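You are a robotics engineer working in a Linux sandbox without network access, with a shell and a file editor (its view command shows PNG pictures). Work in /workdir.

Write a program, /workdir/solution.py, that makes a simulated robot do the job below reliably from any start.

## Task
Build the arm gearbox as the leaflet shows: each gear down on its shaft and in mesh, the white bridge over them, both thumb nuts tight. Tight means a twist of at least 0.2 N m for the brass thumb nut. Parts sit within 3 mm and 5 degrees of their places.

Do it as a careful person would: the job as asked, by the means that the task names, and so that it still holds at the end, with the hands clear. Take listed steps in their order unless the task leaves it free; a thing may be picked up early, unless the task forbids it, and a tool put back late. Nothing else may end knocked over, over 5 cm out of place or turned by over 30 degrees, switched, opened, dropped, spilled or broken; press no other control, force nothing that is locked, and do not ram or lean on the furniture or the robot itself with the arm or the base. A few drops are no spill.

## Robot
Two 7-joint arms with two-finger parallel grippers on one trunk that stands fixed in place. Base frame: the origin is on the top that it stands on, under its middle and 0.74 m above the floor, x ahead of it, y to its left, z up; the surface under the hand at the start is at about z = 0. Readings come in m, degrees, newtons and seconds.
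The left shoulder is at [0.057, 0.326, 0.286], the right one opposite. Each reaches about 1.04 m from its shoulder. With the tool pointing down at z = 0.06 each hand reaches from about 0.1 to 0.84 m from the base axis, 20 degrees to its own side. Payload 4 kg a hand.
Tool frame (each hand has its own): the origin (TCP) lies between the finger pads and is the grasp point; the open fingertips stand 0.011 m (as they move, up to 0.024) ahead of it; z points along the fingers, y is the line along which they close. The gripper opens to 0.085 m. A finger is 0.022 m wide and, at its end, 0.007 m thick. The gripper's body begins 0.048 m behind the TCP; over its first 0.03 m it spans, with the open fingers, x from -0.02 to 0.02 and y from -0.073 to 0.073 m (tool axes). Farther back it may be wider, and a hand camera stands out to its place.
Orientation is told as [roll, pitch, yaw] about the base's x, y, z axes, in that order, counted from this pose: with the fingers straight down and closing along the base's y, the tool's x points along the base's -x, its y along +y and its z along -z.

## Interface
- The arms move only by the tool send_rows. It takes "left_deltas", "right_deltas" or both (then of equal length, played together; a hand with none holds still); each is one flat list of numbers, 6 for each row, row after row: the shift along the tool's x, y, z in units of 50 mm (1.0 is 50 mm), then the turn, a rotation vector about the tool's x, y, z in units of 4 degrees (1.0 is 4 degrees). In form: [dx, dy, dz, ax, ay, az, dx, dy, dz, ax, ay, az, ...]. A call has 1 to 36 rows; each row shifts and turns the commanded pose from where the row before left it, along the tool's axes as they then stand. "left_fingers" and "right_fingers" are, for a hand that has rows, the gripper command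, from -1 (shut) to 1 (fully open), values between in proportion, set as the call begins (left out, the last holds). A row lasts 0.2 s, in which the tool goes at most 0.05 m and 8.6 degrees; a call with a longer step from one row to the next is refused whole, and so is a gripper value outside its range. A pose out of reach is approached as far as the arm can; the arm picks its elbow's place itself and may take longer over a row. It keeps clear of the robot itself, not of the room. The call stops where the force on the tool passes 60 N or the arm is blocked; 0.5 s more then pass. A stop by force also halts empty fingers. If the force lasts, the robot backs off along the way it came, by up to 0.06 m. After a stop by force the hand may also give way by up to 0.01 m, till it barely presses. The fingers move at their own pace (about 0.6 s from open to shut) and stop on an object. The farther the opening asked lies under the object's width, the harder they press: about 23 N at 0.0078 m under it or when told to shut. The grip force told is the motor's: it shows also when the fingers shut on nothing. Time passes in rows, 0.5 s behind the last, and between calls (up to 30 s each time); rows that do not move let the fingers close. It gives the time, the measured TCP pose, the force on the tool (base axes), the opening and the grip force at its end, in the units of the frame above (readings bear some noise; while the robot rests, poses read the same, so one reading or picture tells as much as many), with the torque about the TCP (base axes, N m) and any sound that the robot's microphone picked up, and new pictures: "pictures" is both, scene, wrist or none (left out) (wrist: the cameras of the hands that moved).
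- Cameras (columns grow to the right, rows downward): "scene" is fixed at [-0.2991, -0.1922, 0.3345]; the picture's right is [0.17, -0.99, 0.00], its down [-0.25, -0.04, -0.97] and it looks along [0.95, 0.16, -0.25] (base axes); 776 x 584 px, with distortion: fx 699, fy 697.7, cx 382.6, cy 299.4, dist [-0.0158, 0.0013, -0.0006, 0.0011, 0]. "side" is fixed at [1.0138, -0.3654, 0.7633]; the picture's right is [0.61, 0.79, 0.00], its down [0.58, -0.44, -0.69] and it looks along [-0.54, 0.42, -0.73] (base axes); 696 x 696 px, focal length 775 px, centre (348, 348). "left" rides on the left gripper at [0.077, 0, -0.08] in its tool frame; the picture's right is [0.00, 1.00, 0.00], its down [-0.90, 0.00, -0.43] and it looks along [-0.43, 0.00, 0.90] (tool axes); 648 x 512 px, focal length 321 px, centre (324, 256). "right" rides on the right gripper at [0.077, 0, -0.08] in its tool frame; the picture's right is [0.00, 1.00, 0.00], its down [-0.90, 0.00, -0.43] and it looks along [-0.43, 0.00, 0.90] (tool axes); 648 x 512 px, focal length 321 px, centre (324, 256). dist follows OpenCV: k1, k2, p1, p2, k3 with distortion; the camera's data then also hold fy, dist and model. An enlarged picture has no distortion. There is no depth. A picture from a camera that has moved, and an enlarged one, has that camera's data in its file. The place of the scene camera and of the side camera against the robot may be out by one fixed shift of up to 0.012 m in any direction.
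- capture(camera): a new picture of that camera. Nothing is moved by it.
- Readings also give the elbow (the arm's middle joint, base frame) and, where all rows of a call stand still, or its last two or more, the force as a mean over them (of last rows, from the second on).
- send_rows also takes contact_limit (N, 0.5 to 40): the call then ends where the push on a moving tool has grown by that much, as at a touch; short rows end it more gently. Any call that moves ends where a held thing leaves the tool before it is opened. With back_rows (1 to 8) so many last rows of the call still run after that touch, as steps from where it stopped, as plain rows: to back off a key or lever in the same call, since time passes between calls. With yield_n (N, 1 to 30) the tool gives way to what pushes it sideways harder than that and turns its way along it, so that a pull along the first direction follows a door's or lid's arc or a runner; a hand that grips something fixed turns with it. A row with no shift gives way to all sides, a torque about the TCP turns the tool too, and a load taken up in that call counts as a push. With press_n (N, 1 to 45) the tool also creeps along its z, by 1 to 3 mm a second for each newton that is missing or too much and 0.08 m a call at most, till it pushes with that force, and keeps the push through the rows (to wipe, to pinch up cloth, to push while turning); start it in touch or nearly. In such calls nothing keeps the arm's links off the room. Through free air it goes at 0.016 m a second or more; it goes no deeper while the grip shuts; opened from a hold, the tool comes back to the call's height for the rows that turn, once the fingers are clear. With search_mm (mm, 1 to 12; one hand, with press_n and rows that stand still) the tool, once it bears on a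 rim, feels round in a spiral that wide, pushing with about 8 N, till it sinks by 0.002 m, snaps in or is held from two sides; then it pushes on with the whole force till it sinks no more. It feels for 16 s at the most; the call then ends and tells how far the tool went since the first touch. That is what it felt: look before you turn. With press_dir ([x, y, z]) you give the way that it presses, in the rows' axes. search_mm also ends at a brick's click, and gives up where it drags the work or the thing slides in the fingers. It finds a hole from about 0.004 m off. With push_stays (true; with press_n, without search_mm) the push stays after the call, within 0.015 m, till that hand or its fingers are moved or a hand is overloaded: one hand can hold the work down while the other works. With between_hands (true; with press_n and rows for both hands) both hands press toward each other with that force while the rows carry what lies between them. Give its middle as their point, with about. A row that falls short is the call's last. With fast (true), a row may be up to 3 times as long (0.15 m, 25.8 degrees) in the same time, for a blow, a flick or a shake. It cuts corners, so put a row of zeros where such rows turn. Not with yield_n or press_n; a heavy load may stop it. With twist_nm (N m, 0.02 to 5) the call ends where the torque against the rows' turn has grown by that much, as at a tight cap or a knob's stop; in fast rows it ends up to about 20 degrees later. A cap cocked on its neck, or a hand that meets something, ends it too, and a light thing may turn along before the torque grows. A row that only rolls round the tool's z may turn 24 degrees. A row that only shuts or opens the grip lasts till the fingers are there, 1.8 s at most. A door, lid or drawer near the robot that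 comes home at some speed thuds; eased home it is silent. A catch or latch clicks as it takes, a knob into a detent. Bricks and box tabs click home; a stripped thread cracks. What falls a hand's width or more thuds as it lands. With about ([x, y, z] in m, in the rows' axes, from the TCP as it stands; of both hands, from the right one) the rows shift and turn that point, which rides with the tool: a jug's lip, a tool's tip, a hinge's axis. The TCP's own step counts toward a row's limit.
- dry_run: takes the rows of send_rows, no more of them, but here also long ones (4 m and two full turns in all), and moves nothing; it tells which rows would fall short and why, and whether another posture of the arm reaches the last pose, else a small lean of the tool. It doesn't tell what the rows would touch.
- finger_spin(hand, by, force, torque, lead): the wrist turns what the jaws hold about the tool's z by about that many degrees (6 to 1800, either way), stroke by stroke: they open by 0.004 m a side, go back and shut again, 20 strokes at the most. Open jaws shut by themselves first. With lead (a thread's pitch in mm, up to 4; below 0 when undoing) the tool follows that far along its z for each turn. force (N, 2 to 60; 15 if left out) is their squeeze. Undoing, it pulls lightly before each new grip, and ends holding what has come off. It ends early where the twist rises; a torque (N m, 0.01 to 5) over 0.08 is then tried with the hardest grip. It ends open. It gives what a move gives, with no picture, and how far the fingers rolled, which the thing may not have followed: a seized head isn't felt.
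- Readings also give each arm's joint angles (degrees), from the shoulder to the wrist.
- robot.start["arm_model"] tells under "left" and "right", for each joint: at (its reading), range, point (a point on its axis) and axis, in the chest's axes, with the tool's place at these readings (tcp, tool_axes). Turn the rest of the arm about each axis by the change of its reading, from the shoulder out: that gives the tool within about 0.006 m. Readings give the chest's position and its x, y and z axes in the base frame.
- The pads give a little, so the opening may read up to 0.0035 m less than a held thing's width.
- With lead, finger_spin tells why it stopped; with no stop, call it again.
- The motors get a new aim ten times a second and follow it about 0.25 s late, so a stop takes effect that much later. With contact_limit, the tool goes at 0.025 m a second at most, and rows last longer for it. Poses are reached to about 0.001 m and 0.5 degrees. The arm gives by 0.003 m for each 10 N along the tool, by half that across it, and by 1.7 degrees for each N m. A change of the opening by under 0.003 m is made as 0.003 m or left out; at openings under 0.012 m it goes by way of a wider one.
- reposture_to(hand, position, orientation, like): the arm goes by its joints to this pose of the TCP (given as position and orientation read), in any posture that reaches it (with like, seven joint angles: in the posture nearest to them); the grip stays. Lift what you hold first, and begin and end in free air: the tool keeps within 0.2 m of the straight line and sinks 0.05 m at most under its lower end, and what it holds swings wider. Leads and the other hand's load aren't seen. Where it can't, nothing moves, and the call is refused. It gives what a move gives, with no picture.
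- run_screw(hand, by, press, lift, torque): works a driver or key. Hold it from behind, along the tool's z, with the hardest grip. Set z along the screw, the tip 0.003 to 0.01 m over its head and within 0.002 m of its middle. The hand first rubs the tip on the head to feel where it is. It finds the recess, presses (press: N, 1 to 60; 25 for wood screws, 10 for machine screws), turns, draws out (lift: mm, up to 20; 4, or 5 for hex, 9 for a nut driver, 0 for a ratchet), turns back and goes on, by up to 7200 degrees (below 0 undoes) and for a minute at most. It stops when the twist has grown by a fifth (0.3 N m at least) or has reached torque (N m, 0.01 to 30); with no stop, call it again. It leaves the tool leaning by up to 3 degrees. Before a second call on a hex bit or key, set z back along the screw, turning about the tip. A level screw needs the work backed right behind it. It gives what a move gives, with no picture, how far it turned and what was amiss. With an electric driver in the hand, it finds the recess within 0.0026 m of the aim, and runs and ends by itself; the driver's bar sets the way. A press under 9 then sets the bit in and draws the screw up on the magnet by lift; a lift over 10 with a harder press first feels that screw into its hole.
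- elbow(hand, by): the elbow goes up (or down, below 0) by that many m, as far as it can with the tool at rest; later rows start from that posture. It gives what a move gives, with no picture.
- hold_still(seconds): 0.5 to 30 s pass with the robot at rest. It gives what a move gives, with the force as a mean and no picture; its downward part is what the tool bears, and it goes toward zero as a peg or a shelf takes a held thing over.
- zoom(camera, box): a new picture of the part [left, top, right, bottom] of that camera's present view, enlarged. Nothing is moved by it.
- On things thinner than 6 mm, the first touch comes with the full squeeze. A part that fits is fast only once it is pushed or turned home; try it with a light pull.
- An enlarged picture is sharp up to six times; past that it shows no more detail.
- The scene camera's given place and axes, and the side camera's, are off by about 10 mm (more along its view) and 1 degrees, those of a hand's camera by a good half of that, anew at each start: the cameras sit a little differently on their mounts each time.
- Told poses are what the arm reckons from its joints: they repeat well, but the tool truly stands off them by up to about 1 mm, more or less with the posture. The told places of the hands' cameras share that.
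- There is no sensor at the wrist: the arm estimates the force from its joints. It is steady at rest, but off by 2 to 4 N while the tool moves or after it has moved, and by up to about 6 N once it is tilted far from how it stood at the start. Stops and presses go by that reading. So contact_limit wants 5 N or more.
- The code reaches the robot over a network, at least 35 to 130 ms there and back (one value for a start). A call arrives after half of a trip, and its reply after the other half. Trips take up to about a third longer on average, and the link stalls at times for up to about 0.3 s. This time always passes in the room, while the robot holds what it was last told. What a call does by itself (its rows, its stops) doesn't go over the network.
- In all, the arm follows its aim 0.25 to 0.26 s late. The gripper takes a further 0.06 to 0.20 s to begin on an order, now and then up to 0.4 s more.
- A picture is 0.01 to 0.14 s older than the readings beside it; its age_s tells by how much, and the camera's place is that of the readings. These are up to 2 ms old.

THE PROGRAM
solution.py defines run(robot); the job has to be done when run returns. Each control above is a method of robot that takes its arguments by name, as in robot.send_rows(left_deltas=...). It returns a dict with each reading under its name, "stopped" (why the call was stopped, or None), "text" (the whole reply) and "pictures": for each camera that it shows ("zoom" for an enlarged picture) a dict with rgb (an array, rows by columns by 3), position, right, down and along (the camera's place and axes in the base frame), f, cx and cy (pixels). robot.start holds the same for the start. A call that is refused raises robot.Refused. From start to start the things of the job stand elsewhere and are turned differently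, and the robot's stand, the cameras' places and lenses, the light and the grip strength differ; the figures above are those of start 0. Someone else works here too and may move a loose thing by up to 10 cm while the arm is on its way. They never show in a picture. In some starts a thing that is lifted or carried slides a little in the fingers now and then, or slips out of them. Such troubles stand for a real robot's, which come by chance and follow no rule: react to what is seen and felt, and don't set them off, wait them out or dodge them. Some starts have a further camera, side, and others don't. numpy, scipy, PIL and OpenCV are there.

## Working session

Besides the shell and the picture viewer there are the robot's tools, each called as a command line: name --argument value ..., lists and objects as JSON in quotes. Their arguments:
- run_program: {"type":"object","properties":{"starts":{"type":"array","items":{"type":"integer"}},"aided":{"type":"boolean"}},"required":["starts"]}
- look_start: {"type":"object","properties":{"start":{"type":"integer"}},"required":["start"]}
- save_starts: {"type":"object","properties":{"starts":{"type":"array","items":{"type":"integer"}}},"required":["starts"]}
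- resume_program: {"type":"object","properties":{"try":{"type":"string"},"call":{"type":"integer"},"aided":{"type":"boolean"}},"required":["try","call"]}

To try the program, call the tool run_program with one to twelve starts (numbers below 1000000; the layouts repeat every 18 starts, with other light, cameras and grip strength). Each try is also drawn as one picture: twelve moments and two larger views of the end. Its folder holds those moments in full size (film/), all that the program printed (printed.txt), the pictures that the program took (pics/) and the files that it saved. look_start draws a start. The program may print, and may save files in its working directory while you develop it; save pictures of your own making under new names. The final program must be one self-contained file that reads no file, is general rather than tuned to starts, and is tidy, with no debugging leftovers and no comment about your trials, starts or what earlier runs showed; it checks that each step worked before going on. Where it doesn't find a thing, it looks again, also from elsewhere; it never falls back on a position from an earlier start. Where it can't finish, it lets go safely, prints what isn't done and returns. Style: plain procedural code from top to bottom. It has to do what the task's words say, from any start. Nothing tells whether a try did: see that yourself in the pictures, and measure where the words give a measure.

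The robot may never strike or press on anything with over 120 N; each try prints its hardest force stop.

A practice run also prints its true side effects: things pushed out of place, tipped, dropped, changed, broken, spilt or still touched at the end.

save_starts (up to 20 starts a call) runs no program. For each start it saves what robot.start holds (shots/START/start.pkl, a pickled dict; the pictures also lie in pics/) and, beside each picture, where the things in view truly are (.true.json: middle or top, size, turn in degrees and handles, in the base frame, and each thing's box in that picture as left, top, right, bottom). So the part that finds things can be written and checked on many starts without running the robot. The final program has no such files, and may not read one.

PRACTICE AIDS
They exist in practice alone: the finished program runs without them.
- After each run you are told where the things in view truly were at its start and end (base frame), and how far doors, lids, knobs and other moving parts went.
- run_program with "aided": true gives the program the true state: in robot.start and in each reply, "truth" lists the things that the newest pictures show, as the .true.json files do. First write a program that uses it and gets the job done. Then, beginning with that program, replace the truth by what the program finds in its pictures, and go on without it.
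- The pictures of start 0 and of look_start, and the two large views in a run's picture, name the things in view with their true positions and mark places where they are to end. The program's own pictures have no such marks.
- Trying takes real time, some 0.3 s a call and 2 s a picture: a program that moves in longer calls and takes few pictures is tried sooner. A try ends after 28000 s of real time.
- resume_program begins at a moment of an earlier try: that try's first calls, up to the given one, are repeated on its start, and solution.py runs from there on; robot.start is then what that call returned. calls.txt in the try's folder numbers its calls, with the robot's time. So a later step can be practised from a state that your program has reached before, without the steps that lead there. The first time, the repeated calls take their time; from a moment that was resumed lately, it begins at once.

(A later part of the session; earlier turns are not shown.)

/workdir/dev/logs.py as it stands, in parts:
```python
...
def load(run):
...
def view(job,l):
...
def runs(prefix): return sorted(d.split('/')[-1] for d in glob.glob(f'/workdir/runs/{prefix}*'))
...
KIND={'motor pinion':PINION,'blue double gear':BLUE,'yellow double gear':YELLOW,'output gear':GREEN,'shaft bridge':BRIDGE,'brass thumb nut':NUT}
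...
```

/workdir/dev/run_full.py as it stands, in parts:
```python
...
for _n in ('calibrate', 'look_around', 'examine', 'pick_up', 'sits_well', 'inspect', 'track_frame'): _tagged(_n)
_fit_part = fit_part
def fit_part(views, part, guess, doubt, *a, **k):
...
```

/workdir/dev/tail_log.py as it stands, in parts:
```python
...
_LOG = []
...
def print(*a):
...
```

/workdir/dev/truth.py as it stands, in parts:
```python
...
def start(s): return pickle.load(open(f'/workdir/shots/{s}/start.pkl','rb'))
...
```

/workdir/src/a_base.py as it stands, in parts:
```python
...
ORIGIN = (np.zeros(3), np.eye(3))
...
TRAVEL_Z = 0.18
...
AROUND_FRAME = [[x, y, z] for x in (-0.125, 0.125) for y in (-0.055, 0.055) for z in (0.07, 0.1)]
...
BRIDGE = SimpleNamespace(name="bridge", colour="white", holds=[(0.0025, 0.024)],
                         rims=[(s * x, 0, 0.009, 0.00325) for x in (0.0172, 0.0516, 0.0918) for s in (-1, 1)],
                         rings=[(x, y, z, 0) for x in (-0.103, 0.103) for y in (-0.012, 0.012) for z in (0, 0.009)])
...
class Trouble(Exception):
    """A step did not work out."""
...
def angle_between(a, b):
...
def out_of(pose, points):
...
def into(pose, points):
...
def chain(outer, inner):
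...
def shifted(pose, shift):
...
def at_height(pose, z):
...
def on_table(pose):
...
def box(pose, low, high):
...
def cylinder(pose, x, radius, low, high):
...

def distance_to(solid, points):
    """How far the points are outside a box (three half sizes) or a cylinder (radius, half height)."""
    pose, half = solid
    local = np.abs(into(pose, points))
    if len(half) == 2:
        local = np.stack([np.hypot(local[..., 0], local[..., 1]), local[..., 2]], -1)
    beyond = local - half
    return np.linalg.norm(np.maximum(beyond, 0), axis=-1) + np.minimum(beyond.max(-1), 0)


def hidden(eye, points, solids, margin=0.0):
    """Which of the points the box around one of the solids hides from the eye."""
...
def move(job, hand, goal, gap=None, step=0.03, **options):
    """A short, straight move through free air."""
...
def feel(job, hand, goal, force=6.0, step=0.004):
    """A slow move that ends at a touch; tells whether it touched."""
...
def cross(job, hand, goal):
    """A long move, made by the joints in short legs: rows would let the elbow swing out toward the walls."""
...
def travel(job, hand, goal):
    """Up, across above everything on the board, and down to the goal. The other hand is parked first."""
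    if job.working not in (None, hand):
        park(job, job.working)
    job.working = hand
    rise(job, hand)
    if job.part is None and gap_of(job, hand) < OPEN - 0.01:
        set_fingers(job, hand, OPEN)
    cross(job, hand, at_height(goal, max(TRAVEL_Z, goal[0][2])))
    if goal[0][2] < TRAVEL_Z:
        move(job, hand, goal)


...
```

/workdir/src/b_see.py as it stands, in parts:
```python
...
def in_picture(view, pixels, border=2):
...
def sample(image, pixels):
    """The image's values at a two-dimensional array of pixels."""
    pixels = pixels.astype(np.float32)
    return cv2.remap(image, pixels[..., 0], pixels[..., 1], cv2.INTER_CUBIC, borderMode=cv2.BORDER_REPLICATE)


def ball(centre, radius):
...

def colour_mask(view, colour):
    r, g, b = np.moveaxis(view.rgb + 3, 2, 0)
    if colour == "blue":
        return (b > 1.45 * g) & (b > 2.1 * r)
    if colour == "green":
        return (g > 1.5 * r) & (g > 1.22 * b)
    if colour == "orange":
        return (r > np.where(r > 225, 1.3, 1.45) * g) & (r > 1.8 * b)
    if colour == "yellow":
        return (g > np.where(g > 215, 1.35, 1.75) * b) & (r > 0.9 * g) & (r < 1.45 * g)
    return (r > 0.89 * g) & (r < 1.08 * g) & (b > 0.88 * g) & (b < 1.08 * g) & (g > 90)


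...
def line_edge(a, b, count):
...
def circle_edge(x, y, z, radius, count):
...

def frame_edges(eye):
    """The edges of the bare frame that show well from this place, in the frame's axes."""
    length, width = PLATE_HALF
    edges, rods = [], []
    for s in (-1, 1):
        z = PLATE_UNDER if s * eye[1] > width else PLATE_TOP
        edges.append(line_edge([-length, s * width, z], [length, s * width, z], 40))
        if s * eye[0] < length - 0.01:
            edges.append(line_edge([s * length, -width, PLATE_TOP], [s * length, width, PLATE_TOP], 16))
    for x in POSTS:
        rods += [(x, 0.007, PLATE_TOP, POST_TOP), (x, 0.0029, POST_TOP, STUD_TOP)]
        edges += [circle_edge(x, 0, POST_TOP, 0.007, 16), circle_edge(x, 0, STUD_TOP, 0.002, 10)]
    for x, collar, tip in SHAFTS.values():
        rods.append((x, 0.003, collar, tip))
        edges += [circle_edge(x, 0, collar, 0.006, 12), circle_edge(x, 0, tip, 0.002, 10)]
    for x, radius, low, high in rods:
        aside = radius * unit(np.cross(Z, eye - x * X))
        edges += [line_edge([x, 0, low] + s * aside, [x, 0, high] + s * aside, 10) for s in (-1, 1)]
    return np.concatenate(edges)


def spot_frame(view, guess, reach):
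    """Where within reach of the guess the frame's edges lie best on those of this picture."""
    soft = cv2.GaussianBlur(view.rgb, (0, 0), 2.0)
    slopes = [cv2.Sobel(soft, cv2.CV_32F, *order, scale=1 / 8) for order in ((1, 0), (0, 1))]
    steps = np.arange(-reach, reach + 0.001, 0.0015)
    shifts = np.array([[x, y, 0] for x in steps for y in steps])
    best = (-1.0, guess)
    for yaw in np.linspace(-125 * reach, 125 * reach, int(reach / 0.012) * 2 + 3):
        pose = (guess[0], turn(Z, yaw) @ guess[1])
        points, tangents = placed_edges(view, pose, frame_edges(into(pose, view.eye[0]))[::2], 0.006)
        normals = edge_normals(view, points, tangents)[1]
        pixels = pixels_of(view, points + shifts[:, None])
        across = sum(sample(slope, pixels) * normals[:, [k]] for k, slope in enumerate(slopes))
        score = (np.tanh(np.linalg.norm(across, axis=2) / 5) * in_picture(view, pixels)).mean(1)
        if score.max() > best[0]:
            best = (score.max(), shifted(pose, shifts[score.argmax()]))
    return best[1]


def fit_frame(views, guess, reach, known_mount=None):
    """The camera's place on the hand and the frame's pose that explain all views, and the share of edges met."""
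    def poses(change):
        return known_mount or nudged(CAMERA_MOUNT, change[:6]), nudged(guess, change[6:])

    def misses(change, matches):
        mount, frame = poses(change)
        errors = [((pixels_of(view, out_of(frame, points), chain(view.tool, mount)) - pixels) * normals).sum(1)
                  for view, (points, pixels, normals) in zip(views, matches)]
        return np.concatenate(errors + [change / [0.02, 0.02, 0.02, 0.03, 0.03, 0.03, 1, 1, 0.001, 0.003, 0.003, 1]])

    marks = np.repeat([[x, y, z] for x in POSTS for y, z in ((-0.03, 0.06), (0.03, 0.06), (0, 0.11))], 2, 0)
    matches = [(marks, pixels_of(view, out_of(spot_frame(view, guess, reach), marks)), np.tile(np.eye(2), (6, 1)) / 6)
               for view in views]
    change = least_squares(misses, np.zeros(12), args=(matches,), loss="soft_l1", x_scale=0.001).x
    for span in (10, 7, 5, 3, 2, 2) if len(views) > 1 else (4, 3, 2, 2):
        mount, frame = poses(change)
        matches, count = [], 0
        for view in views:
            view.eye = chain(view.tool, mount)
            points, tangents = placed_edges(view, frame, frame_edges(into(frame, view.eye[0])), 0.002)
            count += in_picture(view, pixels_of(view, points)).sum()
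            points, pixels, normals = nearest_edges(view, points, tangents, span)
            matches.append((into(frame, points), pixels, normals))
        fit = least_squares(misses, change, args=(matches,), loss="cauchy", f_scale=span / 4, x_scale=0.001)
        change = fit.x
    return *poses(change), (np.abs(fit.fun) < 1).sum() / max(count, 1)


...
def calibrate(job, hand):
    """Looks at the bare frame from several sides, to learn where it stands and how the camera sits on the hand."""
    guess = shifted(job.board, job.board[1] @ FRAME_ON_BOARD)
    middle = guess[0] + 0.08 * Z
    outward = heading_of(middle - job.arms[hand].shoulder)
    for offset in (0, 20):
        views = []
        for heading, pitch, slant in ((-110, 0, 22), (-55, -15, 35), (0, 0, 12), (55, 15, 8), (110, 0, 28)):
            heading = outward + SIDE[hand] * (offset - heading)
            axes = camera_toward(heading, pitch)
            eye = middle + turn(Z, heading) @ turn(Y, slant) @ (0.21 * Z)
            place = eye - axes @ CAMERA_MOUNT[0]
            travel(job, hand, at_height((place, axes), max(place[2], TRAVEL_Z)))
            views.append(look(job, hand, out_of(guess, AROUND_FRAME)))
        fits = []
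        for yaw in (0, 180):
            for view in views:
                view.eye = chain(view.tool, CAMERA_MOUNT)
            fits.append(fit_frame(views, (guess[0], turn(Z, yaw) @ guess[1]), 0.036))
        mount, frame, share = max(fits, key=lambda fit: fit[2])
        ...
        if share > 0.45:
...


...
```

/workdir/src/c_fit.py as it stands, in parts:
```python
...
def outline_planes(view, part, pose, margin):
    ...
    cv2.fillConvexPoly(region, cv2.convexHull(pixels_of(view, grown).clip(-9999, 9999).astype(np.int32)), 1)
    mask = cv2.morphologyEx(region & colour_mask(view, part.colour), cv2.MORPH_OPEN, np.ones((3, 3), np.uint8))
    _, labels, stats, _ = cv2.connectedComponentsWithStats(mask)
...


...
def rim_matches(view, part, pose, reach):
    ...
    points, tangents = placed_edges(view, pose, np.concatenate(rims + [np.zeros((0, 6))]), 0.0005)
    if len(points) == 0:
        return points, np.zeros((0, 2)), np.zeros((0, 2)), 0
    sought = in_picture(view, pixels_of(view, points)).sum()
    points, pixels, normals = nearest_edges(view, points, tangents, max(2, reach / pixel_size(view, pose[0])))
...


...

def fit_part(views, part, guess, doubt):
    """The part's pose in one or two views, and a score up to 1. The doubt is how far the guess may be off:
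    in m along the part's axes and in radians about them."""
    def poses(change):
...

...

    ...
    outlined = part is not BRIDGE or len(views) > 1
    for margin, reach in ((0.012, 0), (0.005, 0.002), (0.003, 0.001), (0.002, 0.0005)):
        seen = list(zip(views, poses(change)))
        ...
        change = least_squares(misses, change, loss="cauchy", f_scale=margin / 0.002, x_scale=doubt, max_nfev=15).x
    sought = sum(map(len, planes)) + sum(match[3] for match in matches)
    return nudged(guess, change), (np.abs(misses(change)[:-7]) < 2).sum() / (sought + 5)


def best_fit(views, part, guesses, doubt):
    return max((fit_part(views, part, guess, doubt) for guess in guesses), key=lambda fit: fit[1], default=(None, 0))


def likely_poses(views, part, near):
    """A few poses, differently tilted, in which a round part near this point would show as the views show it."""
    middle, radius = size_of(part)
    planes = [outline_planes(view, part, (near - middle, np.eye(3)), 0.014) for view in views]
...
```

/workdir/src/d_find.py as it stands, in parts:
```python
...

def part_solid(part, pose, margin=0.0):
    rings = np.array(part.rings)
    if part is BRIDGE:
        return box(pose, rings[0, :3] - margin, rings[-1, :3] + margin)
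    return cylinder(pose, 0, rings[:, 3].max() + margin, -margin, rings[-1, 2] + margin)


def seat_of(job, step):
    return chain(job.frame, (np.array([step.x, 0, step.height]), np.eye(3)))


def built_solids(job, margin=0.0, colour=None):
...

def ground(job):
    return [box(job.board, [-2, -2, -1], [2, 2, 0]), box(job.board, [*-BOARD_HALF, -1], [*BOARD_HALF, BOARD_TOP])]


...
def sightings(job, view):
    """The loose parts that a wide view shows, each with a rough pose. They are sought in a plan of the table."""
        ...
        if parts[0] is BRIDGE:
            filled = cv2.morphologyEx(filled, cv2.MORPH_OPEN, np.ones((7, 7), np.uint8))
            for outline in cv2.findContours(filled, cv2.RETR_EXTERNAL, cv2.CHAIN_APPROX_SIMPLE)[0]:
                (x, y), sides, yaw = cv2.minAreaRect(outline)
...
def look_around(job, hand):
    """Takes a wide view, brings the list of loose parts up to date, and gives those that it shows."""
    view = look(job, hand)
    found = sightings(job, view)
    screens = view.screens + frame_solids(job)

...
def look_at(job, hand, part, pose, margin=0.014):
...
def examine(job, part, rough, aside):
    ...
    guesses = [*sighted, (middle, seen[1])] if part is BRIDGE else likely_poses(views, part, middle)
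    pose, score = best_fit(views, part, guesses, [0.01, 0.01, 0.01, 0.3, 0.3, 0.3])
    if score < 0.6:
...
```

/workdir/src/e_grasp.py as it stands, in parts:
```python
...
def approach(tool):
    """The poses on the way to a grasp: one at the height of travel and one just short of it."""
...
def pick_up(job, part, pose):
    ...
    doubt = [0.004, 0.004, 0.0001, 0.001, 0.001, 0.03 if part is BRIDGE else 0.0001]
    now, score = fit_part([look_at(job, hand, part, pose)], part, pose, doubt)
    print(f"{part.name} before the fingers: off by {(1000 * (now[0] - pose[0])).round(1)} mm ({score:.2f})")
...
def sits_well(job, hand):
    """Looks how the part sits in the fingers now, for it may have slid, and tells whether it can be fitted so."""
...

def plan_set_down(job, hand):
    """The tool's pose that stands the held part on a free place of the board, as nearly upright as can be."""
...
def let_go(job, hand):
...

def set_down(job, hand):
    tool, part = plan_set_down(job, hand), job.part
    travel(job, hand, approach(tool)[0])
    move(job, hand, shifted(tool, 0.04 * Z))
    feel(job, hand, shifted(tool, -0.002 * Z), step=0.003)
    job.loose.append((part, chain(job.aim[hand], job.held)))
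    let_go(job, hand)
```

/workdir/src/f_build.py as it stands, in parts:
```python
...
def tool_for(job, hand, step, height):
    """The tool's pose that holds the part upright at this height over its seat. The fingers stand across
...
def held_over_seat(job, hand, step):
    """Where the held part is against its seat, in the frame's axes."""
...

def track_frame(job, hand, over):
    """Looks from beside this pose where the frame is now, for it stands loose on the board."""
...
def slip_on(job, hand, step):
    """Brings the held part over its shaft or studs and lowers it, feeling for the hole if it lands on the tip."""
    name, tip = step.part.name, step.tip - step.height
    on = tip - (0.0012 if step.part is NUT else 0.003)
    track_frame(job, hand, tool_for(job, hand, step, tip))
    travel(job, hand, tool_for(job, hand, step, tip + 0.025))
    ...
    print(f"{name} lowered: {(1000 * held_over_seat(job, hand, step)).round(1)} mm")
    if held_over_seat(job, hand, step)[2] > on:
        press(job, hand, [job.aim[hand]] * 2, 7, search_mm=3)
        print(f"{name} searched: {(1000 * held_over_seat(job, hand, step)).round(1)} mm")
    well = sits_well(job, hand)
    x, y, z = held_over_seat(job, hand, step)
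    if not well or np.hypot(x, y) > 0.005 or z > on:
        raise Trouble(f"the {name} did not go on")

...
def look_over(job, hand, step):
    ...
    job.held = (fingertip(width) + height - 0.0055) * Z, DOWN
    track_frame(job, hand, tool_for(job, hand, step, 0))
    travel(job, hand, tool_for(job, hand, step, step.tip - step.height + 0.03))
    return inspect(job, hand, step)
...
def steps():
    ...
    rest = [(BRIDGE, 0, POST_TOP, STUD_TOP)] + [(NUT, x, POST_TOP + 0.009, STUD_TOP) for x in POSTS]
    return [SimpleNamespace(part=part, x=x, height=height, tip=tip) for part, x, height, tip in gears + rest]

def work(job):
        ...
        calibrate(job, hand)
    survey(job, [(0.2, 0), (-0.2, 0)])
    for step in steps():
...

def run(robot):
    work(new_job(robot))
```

```bash
cd /workdir && cat > dev/ed.py <<'E'
def sub(path, pairs):
    path='/workdir/'+path
    s=open(path).read()
    for a,b in pairs:
        assert s.count(a)==1,(path,a,s.count(a))
        s=s.replace(a,b)
    open(path,'w').write(s)
def put(path, name, text):
    """replace the top-level function name by text"""
    import re
    path='/workdir/'+path
    s=open(path).read()
    m=re.search(r'^def '+name+r'\(.*?(?=\n\n\n|\Z)',s,re.S|re.M);assert m,name
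    s=s[:m.start()]+text.strip('\n')+s[m.end():] if text else s[:m.start()]+s[m.end()+3:]
    open(path,'w').write(s if s.endswith('\n') else s+'\n')
E
cd dev && python3 - <<'E'
from ed import *
sub('src/b_see.py',[
('''        return (r > np.where(r > 225, 1.3, 1.45) * g) & (r > 1.8 * b)
''','''        return ((r > np.where(r > 225, 1.3, 1.45) * g) & (r > 1.8 * b)
                | (r > 1.2 * g) & (r > 1.2 * b) & (r - g > 1.5 * (g - b)) & (r > 50))
'''),
('''def frame_edges(eye):
    """The edges of the bare frame that show well from this place, in the frame's axes."""''','''def frame_edges(eye, built):
    """The edges of the frame that show well from this place once these steps are done, in the frame's axes."""'''),
('''[x, 0, high] + s * aside, 10) for s in (-1, 1)]
    return np.concatenate(edges)
''','''[x, 0, high] + s * aside, 10) for s in (-1, 1)]
    edges = np.concatenate(edges)
    solids = [part_solid(step.part, step.seat) for step in built]
    edges = edges[~hidden(eye, edges[:, :3], solids, 0.001)]
    for i, step in enumerate(built):
        if step.part is BRIDGE:
            corners = np.array(BRIDGE.rings)[[1, 3, 7, 5, 1], :3]
            top = np.concatenate([circle_edge(*rim, 16) for rim in BRIDGE.rims]
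                                 + [line_edge(a, b, 16) for a, b in zip(corners, corners[1:])])
            top[:, :3] += step.seat[0]
            edges = np.r_[edges, top[~hidden(eye, top[:, :3], solids[i + 1:], 0.001)]]
    return edges
'''),
('def spot_frame(view, guess, reach):','def spot_frame(view, built, guess, reach):'),
('frame_edges(into(pose, view.eye[0]))[::2], 0.006)','frame_edges(into(pose, view.eye[0]), built)[::2], 0.003)\n        if len(points) < 10:\n            continue'),
('''in_picture(view, pixels)).mean(1)
''','''in_picture(view, pixels)).mean(1)
        score -= 0.02 * np.linalg.norm(shifts, axis=1) / reach
'''),
('def fit_frame(views, guess, reach, known_mount=None):','def fit_frame(views, built, guess, reach, known_mount=None):'),
('spot_frame(view, guess, reach), marks)), np.tile(np.eye(2), (6, 1)) / 6)\n               for view in views]','spot_frame(view, built, guess, reach), marks)),\n                np.tile(np.eye(2), (6, 1)) / 6) for view in views]'),
('frame_edges(into(frame, view.eye[0])), 0.002)','frame_edges(into(frame, view.eye[0]), built), 0.002)'),
('(np.abs(fit.fun) < 1).sum() / max(count, 1)','(np.abs(fit.fun[:-12]) < 1).sum() / max(count, 100)'),
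('fit_frame(views, (guess[0]','fit_frame(views, [], (guess[0]'),
('''    pixels = pixels.astype(np.float32)
''','''    pixels = pixels.astype(np.float32)
    if pixels.size == 0:
        return np.zeros(pixels.shape[:2] + image.shape[2:])
'''),
])
sub('src/c_fit.py',[
('''    if len(points) == 0:
        return points, np.zeros((0, 2)), np.zeros((0, 2)), 0
''',''),
('def fit_part(views, part, guess, doubt):','def fit_part(views, part, guess, doubt, stages):'),
('''    in m along the part's axes and in radians about them."""''','''    in m along the part's axes and in radians about them. Each stage tells how far to seek the outline and the rims."""'''),
('in ((0.012, 0), (0.005, 0.002), (0.003, 0.001), (0.002, 0.0005)):','in (*stages, (0.003, 0.001), (0.002, 0.0005)):'),
])
put('src/c_fit.py','best_fit','''
def best_fit(views, part, guesses, doubt):
    """The best of the fits from each guess. Glare may hide some of the outline, so one fit keeps close to the guess."""
    fits = [fit_part(views, part, guess, doubt, stages) for guess in guesses
            for stages in ([(0.012, 0), (0.005, 0.002)], [(0.002, 0.0015)])]
    return max(fits, key=lambda fit: fit[1], default=(None, 0))
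''')
put('src/d_find.py','part_solid','')
sub('src/a_base.py',[('''def distance_to(''','''def part_solid(part, pose, margin=0.0):
    rings = np.array(part.rings)
    if part is BRIDGE:
        return box(pose, rings[0, :3] - margin, rings[-1, :3] + margin)
    return cylinder(pose, 0, rings[:, 3].max() + margin, -margin, rings[-1, 2] + margin)


def distance_to(''')])
put('src/d_find.py','seat_of','''
def seat_of(job, step):
    return chain(job.frame, step.seat)
''')
sub('src/d_find.py',[
('''def ground(job):''','''def held_solids(job, tool):
    return [part_solid(job.part, chain(tool, job.held), 0.002)] if job.part else []


def ground(job):'''),
('''    found = sightings(job, view)
''','''    view.screens += held_solids(job, view.tool)
    found = sightings(job, view)
'''),
])
sub('src/e_grasp.py',[('fit_part([look_at(job, hand, part, pose)], part, pose, doubt)','best_fit([look_at(job, hand, part, pose)], part, [pose], doubt)')])
sub('src/f_build.py',[
('''SimpleNamespace(part=part, x=x, height=height, tip=tip) for part, x, height, tip in gears + rest]''','''SimpleNamespace(part=part, seat=shifted(ORIGIN, [x, 0, height]), tip=tip - height)
            for part, x, height, tip in gears + rest]'''),
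('step.part.name, step.tip - step.height','step.part.name, step.tip'),('step.tip - step.height + 0.03','step.tip + 0.03'),
])
s=open('run_full.py').read()
a=s.index('_fit_part = fit_part');b=s.index('def run(robot)')
s=s[:a]+'''_best_fit = best_fit
def best_fit(views, part, guesses, doubt):
    r = _best_fit(views, part, guesses, doubt)
    if guesses: _LOG[-1].setdefault('fits', []).append(dict(part=part.name, guess=guesses[0], guesses=guesses, doubt=doubt, pose=r[0], score=r[1], views=len(views)))
    return r
_look = look
def look(job, hand, points=None):
    v = _look(job, hand, points)
    _LOG[-1]['state'] = dict(frame=job.frame, built=len(job.built), part=job.part and job.part.name, held=job.held, loose=[(p.name, q) for p, q in job.loose])
    return v
'''+s[b:]
open('run_full.py','w').write(s)
E
cd /workdir && sh mk.sh && cd dev && cat > t_refit.py <<'E'
import sys
from logs import *
NAME={p.name:p for p in KIND.values()}
for run in sum([runs(p) for p in sys.argv[1:]],[]):
    job,log=load(run);out=[]
    for i,l in enumerate(log):
        if 'fits' not in l or l['fits'][0]['views']>1: continue
        f=max(l['fits'],key=lambda f:f['score'])
        if f['score']>.85 or len(out)>13: continue
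        g=l['fits'][0]['guess'];gs=f.get('guesses') or [x['guess'] for x in l['fits']]
        pose,s=best_fit([view(job,l)],NAME[f['part']],gs,f['doubt'])
        out.append(f"{i} {l['tag'][:4]} {f['part'][:5]} {f['score']:.2f}>{s:.2f} {(1000*into(g,pose[0])).round(1).tolist()} {angle_between(g[1][:,2],pose[1][:,2]):.0f}")
    print(run,'; '.join(out))
E
time python3 t_refit.py 017
```

```text
017_start1 17 sits pinio 0.83>0.89 [-0.7, 0.6, 1.5] 2; 20 sits pinio 0.30>0.45 [4.9, 0.4, -3.2] 2; 24 sits pinio 0.31>0.44 [1.7, 0.3, -1.4] 0; 28 sits pinio 0.32>0.37 [3.1, 0.3, -2.8] 2; 32 sits pinio 0.43>0.49 [0.2, -0.1, -0.1] 0; 36 sits pinio 0.31>0.39 [2.1, 0.2, -1.6] 1; 40 sits pinio 0.42>0.47 [2.2, 0.4, -1.2] 5; 44 sits pinio 0.38>0.48 [0.8, 0.1, -0.6] 0; 48 sits pinio 0.39>0.41 [9.2, -0.5, -7.7] 3; 52 sits pinio 0.40>0.48 [1.1, -0.7, -1.3] 6; 56 sits pinio 0.44>0.36 [0.3, -0.0, -0.7] 30; 60 sits pinio 0.28>0.43 [1.9, 0.4, -1.2] 2; 64 sits pinio 0.32>0.38 [2.2, 0.1, -1.5] 1; 68 sits pinio 0.26>0.41 [3.5, 1.0, -2.0] 5
017_start12 29 sits pinio 0.46>0.85 [-0.9, -0.0, 0.6] 1; 35 sits pinio 0.46>0.87 [-1.0, -0.0, 1.4] 1; 41 sits pinio 0.46>0.83 [-0.9, -0.1, 1.1] 1; 44 insp pinio 0.34>0.34 [7.1, -0.8, -12.7] 0; 50 sits pinio 0.33>0.83 [-0.3, -0.1, 1.3] 0; 56 sits pinio 0.35>0.80 [0.4, -0.1, 1.1] 1; 62 sits pinio 0.41>0.83 [-0.4, -0.1, 1.6] 0; 68 sits pinio 0.32>0.82 [-0.3, -0.1, 1.0] 1; 74 sits pinio 0.44>0.84 [-0.9, -0.1, 1.4] 1; 77 insp pinio 0.34>0.34 [7.6, -0.5, -13.6] 0; 82 pick pinio 0.00>0.00 [0.0, 0.0, 0.0] 0; 85 insp pinio 0.34>0.34 [8.1, -0.4, -14.2] 0; 94 sits pinio 0.38>0.48 [-0.5, -0.1, 0.5] 0; 98 sits pinio 0.34>0.58 [-0.7, -0.0, 0.6] 1
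017_start2 17 sits pinio 0.40>0.88 [0.7, -0.5, 0.0] 2; 20 insp pinio 0.42>0.43 [3.4, -0.3, -4.3] 0; 29 sits pinio 0.62>0.59 [-0.9, 0.1, 0.7] 0; 33 sits pinio 0.63>0.60 [-1.4, 0.2, 0.6] 4; 37 sits pinio 0.61>0.62 [-1.0, 0.1, 0.8] 0; 39 insp pinio 0.81>0.80 [0.8, -0.1, 0.9] 1; 48 sits blue  0.70>0.66 [-0.2, 0.1, 0.2] 0; 50 insp blue  0.77>0.80 [-0.3, -0.2, -0.6] 1; 59 sits yello 0.71>0.75 [0.3, -0.0, -0.3] 0; 61 insp yello 0.77>0.77 [0.0, -0.1, -0.2] 0; 70 sits green 0.79>0.79 [0.5, -0.0, -0.0] 2; 81 sits bridg 0.77>0.76 [0.0, 0.0, -0.1] 0; 83 insp bridg 0.79>0.81 [0.5, -0.2, -0.8] 1; 91 insp thumb 0.17>0.13 [-0.1, -1.1, 0.6] 0
017_start5 15 sits pinio 0.78>0.70 [-0.4, -0.0, 0.5] 0; 17 insp pinio 0.81>0.82 [0.8, -0.4, 0.6] 1; 26 sits blue  0.69>0.69 [0.8, 0.0, -0.6] 2; 28 insp blue  0.68>0.71 [-0.8, 0.1, -1.8] 0; 37 sits yello 0.75>0.77 [0.2, 0.0, -0.3] 0; 39 insp yello 0.80>0.80 [-0.1, -0.2, -0.9] 0; 48 sits green 0.75>0.75 [0.3, -0.0, -0.1] 1; 51 insp green 0.84>0.84 [-0.1, 0.1, -0.5] 0; 60 sits bridg 0.82>0.84 [-0.0, 0.0, -0.1] 1; 62 insp bridg 0.84>0.86 [0.5, -0.2, -0.5] 0; 75 insp thumb 0.84>0.83 [6.5, 0.2, 2.8] 0; 83 sits thumb 0.35>0.73 [-0.4, 0.0, 0.4] 0; 84 sits thumb 0.37>0.73 [-0.2, 0.0, 0.2] 0; 92 sits thumb 0.33>0.74 [-0.3, 0.0, 0.3] 0
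real	0m14.864s
user	0m14.781s
sys	0m0.321s
```

```bash
cd /workdir/dev && python3 - <<'E'
from ed import *
sub('src/b_see.py',[
('''        return ((r > np.where(r > 225, 1.3, 1.45) * g) & (r > 1.8 * b)
                | (r > 1.2 * g) & (r > 1.2 * b) & (r - g > 1.5 * (g - b)) & (r > 50))
''','''        plain = (r > np.where(r > 225, 1.3, 1.45) * g) & (r > 1.8 * b)
        glaring = (r > 1.2 * g) & (r > 1.2 * b) & (r - g > 1.5 * (g - b)) & (r > 50)
        return plain | (opened(glaring & ~plain, 5) > 0)
'''),
('''def colour_mask(''','''def opened(mask, size):
    """The mask without what is thinner than this."""
    return cv2.morphologyEx(mask.astype(np.uint8), cv2.MORPH_OPEN, np.ones((size, size), np.uint8))


def colour_mask('''),
])
sub('src/c_fit.py',[
('cv2.morphologyEx(region & colour_mask(view, part.colour), cv2.MORPH_OPEN, np.ones((3, 3), np.uint8))','opened(region & colour_mask(view, part.colour), 3)'),
('''    sought = sum(map(len, planes)) + sum''','''    if outlined and sum(map(len, planes)) < 8:
        return guess, 0.0
    sought = sum(map(len, planes)) + sum'''),
])
sub('src/d_find.py',[('''            filled = cv2.morphologyEx(filled, cv2.MORPH_OPEN, np.ones((7, 7), np.uint8))
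            for outline in cv2.findContours(filled,''','''            for outline in cv2.findContours(opened(filled, 7),''')])
put('src/e_grasp.py','set_down','''
def set_down(job, hand):
    """Puts the held part on a place that a look from above has shown to be free."""
    tool = plan_set_down(job, hand)
    for _ in range(3):
        place = tool[0]
        travel(job, hand, approach(tool)[0])
        look_around(job, hand)
        tool = plan_set_down(job, hand)
        if np.linalg.norm(tool[0] - place) < 0.07:
            break
    travel(job, hand, approach(tool)[0])
    move(job, hand, shifted(tool, 0.04 * Z))
    feel(job, hand, shifted(tool, -0.002 * Z), step=0.003)
    job.loose.append((job.part, chain(job.aim[hand], job.held)))
    let_go(job, hand)
''')
put('src/f_build.py','track_frame','''
def track_frame(job, hand, over, first_aside):
    """Looks from above this pose, or from beside it, where the frame is now: it stands loose on the board."""
    for aside, height, reach in ((first_aside, TRAVEL_Z, 0.006), (-0.055, TRAVEL_Z, 0.024), (0.07, 0.28, 0.105)):
        travel(job, hand, at_height(shifted(over, aside * job.frame[1][:, 1]), height))
        view = look(job, hand, out_of(job.frame, AROUND_FRAME) if reach < 0.03 else None)
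        view.screens += held_solids(job, view.tool)
        _, frame, share = fit_frame([view], job.built, on_table(job.frame), reach, job.mount[hand])
        print(f"frame moved {(1000 * into(job.frame, frame[0])).round(1)} mm, z {1000 * frame[0][2]:.1f},",
              f"{Rotation.from_matrix(on_table(job.frame)[1].T @ frame[1]).as_rotvec(degrees=True).round(1)} ({share:.2f})")
        if share > 0.45:
            job.frame = frame
            return
    raise Trouble("the frame is not to be seen")
''')
sub('src/f_build.py',[
('track_frame(job, hand, tool_for(job, hand, step, tip))','track_frame(job, hand, tool_for(job, hand, step, tip), 0.045 if step.part is BRIDGE else 0)'),
('''    well = sits_well(job, hand)
    x, y, z = held_over_seat(job, hand, step)
    if not well or np.hypot(x, y) > 0.005 or z > on:
''','''    if held_over_seat(job, hand, step)[2] > on:
'''),
('''    track_frame(job, hand, tool_for(job, hand, step, 0))
''','''    track_frame(job, hand, tool_for(job, hand, step, 0), 0, [step])
'''),
('def track_frame(job, hand, over, first_aside):','def track_frame(job, hand, over, first_aside, added=()):'),
('fit_frame([view], job.built,','fit_frame([view], [*job.built, *added],'),
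('[(0.2, 0), (-0.2, 0)]','[(0.22, 0), (0, 0.09), (-0.22, 0)]'),
])
sub('src/a_base.py',[('''    cross(job, hand, at_height(goal, max(TRAVEL_Z, goal[0][2])))
''','''    above = at_height(goal, max(TRAVEL_Z, goal[0][2]))
    if np.linalg.norm(above[0] - job.aim[hand][0]) > 0.002 or not np.allclose(above[1], job.aim[hand][1], atol=0.02):
        cross(job, hand, above)
''')])
E
cd /workdir && sh mk.sh && grep -B3 -A3 "fell short" runs/017_start5/trace.txt | cut -c1-330; cd dev; python3 t_refit.py 017_start12
```

```text
>> p49 green gear turned: [ 0.3  0.1 -0.1] mm
#197 p49 t=278.7 send_rows right {'right_fingers': -0.23529411764705888} at [0.5815, -0.0302, 0.1169] [0.1, 0.1, 179.6] F[-0.3, 1.1, 1.1] T[-0.11, -0.03, -0.14] gap 0.0325 0.1 q[30, 49, 1, 66, -1, 64, -30] 
#198 p49 t=279.8 send_rows right {} at [0.5808, -0.0308, 0.1527] [0.1, 0.1, 179.6] F[-0.1, -0.1, -1.4] T[0.0, 0.13, -0.23] gap 0.0325 0.1 q[30, 47, 1, 64, -1, 69, -30] 
>> p49 TROUBLE the right hand did not get there (the hand fell short)
#200 p49 t=281.6 send_rows right {} at [0.581, -0.0306, 0.1799] [0.0, 0.1, 179.6] F[-0.3, 0.9, -0.2] T[-0.01, -0.02, -0.16] gap 0.0325 0.1 q[30, 45, 1, 62, -1, 73, -30] 
#201 p49 t=283.2 send_rows right {'right_fingers': 1.0} at [0.5811, -0.0306, 0.1802] [0.0, 0.1, 179.6] F[-0.5, 0.9, 0.2] T[-0.04, -0.05, -0.18] gap 0.0853 0.1 q[30, 45, 1, 62, -1, 73, -30] 
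#204 p50 t=285.8 reposture_to right {} at [0.5818, 0.0241, 0.1795] [0.2, 0.1, 179.6] F[-1.2, 0.1, 0.4] T[0.06, -0.15, -0.21] gap 0.0853 0.1 q[35, 50, 1, 52, -1, 78, -34] 
017_start12 29 sits pinio 0.46>0.85 [-0.5, -0.1, 0.2] 0; 35 sits pinio 0.46>0.87 [-0.5, -0.0, 1.0] 0; 41 sits pinio 0.46>0.83 [-0.5, -0.1, 0.7] 0; 44 insp pinio 0.34>0.00 [0.0, 0.0, 0.0] 0; 50 sits pinio 0.33>0.86 [0.1, -0.2, 1.0] 0; 56 sits pinio 0.35>0.82 [0.9, -0.1, 0.7] 0; 62 sits pinio 0.41>0.86 [0.0, -0.1, 1.2] 0; 68 sits pinio 0.32>0.83 [0.1, -0.1, 0.6] 0; 74 sits pinio 0.44>0.81 [-0.5, -0.1, 1.0] 0; 77 insp pinio 0.34>0.00 [0.0, 0.0, 0.0] 0; 82 pick pinio 0.00>0.00 [0.0, 0.0, 0.0] 0; 85 insp pinio 0.34>0.00 [0.0, 0.0, 0.0] 0; 94 sits pinio 0.38>0.50 [-0.2, -0.1, 0.2] 0; 98 sits pinio 0.34>0.59 [-0.3, -0.1, 0.1] 0
```

run_program --starts '[2,3,12,1]' --aided true

```text
start 2: the program ran to its end; ended at 529 s after 337 calls; force stops 0; side effects: gb nut0 is still touched; picture: runs/018_start2/film.png
truly, at the start (base frame, m): motor pinion middle [0.269, -0.257, 0.019], turned 124.0 degrees; blue double gear middle [0.259, 0.215, 0.019], turned 85.0 degrees; yellow double gear middle [0.415, -0.048, 0.019], turned -178.0 degrees; output gear middle [0.385, 0.239, 0.019], turned 135.0 degrees; shaft bridge middle [0.42, -0.305, 0.025], turned -90.0 degrees; brass thumb nut middle [0.472, -0.015, 0.017], turned -179.0 degrees; brass thumb nut middle [0.478, 0.167, 0.017], turned -92.0 degrees; gearbox leaflet middle [0.65, -0.068, 0.133], turned -92.0 degrees; gearbox frame middle [0.32, -0.08, 0.065], turned -90.0 degrees; gearbox board middle [0.35, -0.08, 0.01], turned -90.0 degrees
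truly, at the end (base frame, m): motor pinion middle [0.319, -0.02, 0.101], turned -155.0 degrees; blue double gear middle [0.321, -0.055, 0.095], turned 3.0 degrees; yellow double gear middle [0.324, -0.09, 0.098], turned 162.0 degrees; output gear middle [0.327, -0.125, 0.102], turned 65.0 degrees; shaft bridge middle [0.325, -0.077, 0.125], turned -86.0 degrees; brass thumb nut middle [0.32, 0.01, 0.158], turned -92.0 degrees; brass thumb nut middle [0.478, 0.167, 0.017], turned -92.0 degrees; gearbox frame middle [0.322, -0.07, 0.083], turned -86.0 degrees; gearbox board middle [0.35, -0.08, 0.01], turned -90.0 degrees; gearbox leaflet middle [0.65, -0.068, 0.133], turned -92.0 degrees; blue t-shirt middle [0.366, 0.657, 0.032], its own corners (two of the hem, then the upper outer ends) [[0.345, 0.631, 0.001], [0.353, 0.694, 0.001], [0.344, 0.747, 0.001], [0.405, 0.622, 0.001]], the middle of its top edge [0.378, 0.677, 0.058], 18% lying open
TROUBLE the right hand did not get there (stopped (right hand): the held thing left the tool; the commanded pose is now the measured one)
TROUBLE the thumb nut did not go on
CRASH Trouble('the right hand did not get there (the hand fell short)') ['work', 'build', 'recover', 'rise', 'move']

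start 3: the program ran to its end; ended at 1102 s after 498 calls; force stops 0; side effects: none; picture: runs/018_start3/film.png
truly, at the start (base frame, m): motor pinion middle [0.136, 0.122, 0.009], turned -127.0 degrees; blue double gear middle [0.139, 0.034, 0.016], turned -25.0 degrees; yellow double gear middle [0.446, 0.028, 0.019], turned -10.0 degrees; output gear middle [0.275, 0.404, 0.019], turned -84.0 degrees; shaft bridge middle [0.37, -0.155, 0.025], turned -90.0 degrees; brass thumb nut middle [0.448, 0.107, 0.017], turned -61.0 degrees; brass thumb nut middle [0.381, 0.329, 0.017], turned 78.0 degrees; gearbox frame middle [0.27, 0.07, 0.065], turned -90.0 degrees; gearbox leaflet middle [0.6, 0.032, 0.133], turned -88.0 degrees; gearbox board middle [0.3, 0.07, 0.01], turned -90.0 degrees
truly, at the end (base frame, m): motor pinion middle [0.27, 0.122, 0.074], turned -146.0 degrees; blue double gear middle [0.27, 0.087, 0.074], turned -80.0 degrees; yellow double gear middle [0.27, 0.053, 0.084], turned 9.0 degrees; output gear middle [0.27, 0.019, 0.093], turned 156.0 degrees; shaft bridge middle [0.27, 0.07, 0.107], turned -90.0 degrees; brass thumb nut middle [0.27, 0.162, 0.119], turned -14.0 degrees; brass thumb nut middle [0.27, -0.022, 0.119], turned 109.0 degrees; gearbox frame middle [0.27, 0.07, 0.065], turned -90.0 degrees
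TROUBLE the left hand did not get there (stopped in row 1 (left hand): the held thing left the tool; the commanded pose is now the measured one)
TROUBLE the left hand did not get there (stopped (left hand): the held thing left the tool; the commanded pose is now the measured one)

start 12: the program ran to its end; ended at 1035 s after 488 calls; force stops 0; side effects: none; picture: runs/018_start12/film.png
truly, at the start (base frame, m): motor pinion middle [0.173, -0.133, 0.01], turned -63.0 degrees; blue double gear middle [0.205, 0.056, 0.019], turned -115.0 degrees; yellow double gear middle [0.438, 0.0, 0.019], turned -4.0 degrees; output gear middle [0.34, 0.248, 0.019], turned 139.0 degrees; shaft bridge middle [0.42, -0.205, 0.025], turned -90.0 degrees; brass thumb nut middle [0.431, 0.12, 0.017], turned 46.0 degrees; brass thumb nut middle [0.481, 0.274, 0.017], turned 33.0 degrees; gearbox frame middle [0.32, 0.02, 0.065], turned -90.0 degrees; gearbox leaflet middle [0.652, 0.069, 0.133], turned -86.0 degrees; gearbox board middle [0.35, 0.02, 0.01], turned -90.0 degrees
truly, at the end (base frame, m): motor pinion middle [0.32, 0.072, 0.074], turned 10.0 degrees; blue double gear middle [0.32, 0.038, 0.074], turned 140.0 degrees; yellow double gear middle [0.32, 0.003, 0.084], turned -22.0 degrees; output gear middle [0.32, -0.031, 0.093], turned 63.0 degrees; shaft bridge middle [0.32, 0.021, 0.107], turned -90.0 degrees; brass thumb nut middle [0.32, 0.113, 0.119], turned 113.0 degrees; brass thumb nut middle [0.32, -0.071, 0.119], turned 36.0 degrees

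start 1: the program ran to its end; ended at 1051 s after 491 calls; force stops 0; side effects: none; picture: runs/018_start1/film.png
truly, at the start (base frame, m): motor pinion middle [0.231, -0.25, 0.019], turned 15.0 degrees; blue double gear middle [0.232, 0.415, 0.019], turned 30.0 degrees; yellow double gear middle [0.299, -0.086, 0.019], turned -84.0 degrees; output gear middle [0.344, 0.402, 0.019], turned 41.0 degrees; shaft bridge middle [0.37, -0.155, 0.025], turned -90.0 degrees; brass thumb nut middle [0.422, 0.085, 0.017], turned -142.0 degrees; brass thumb nut middle [0.457, 0.337, 0.012], turned -58.0 degrees; gearbox leaflet middle [0.606, 0.057, 0.133], turned -90.0 degrees; gearbox frame middle [0.27, 0.07, 0.065], turned -90.0 degrees; gearbox board middle [0.3, 0.07, 0.01], turned -90.0 degrees
truly, at the end (base frame, m): motor pinion middle [0.271, 0.122, 0.074], turned -178.0 degrees; blue double gear middle [0.271, 0.088, 0.074], turned -127.0 degrees; yellow double gear middle [0.271, 0.053, 0.084], turned -32.0 degrees; output gear middle [0.271, 0.019, 0.093], turned -68.0 degrees; shaft bridge middle [0.271, 0.071, 0.107], turned -90.0 degrees; brass thumb nut middle [0.271, 0.163, 0.119], turned -81.0 degrees; brass thumb nut middle [0.27, -0.021, 0.119], turned 123.0 degrees; gearbox frame middle [0.271, 0.071, 0.065], turned -90.0 degrees
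TROUBLE the yellow gear has moved
```

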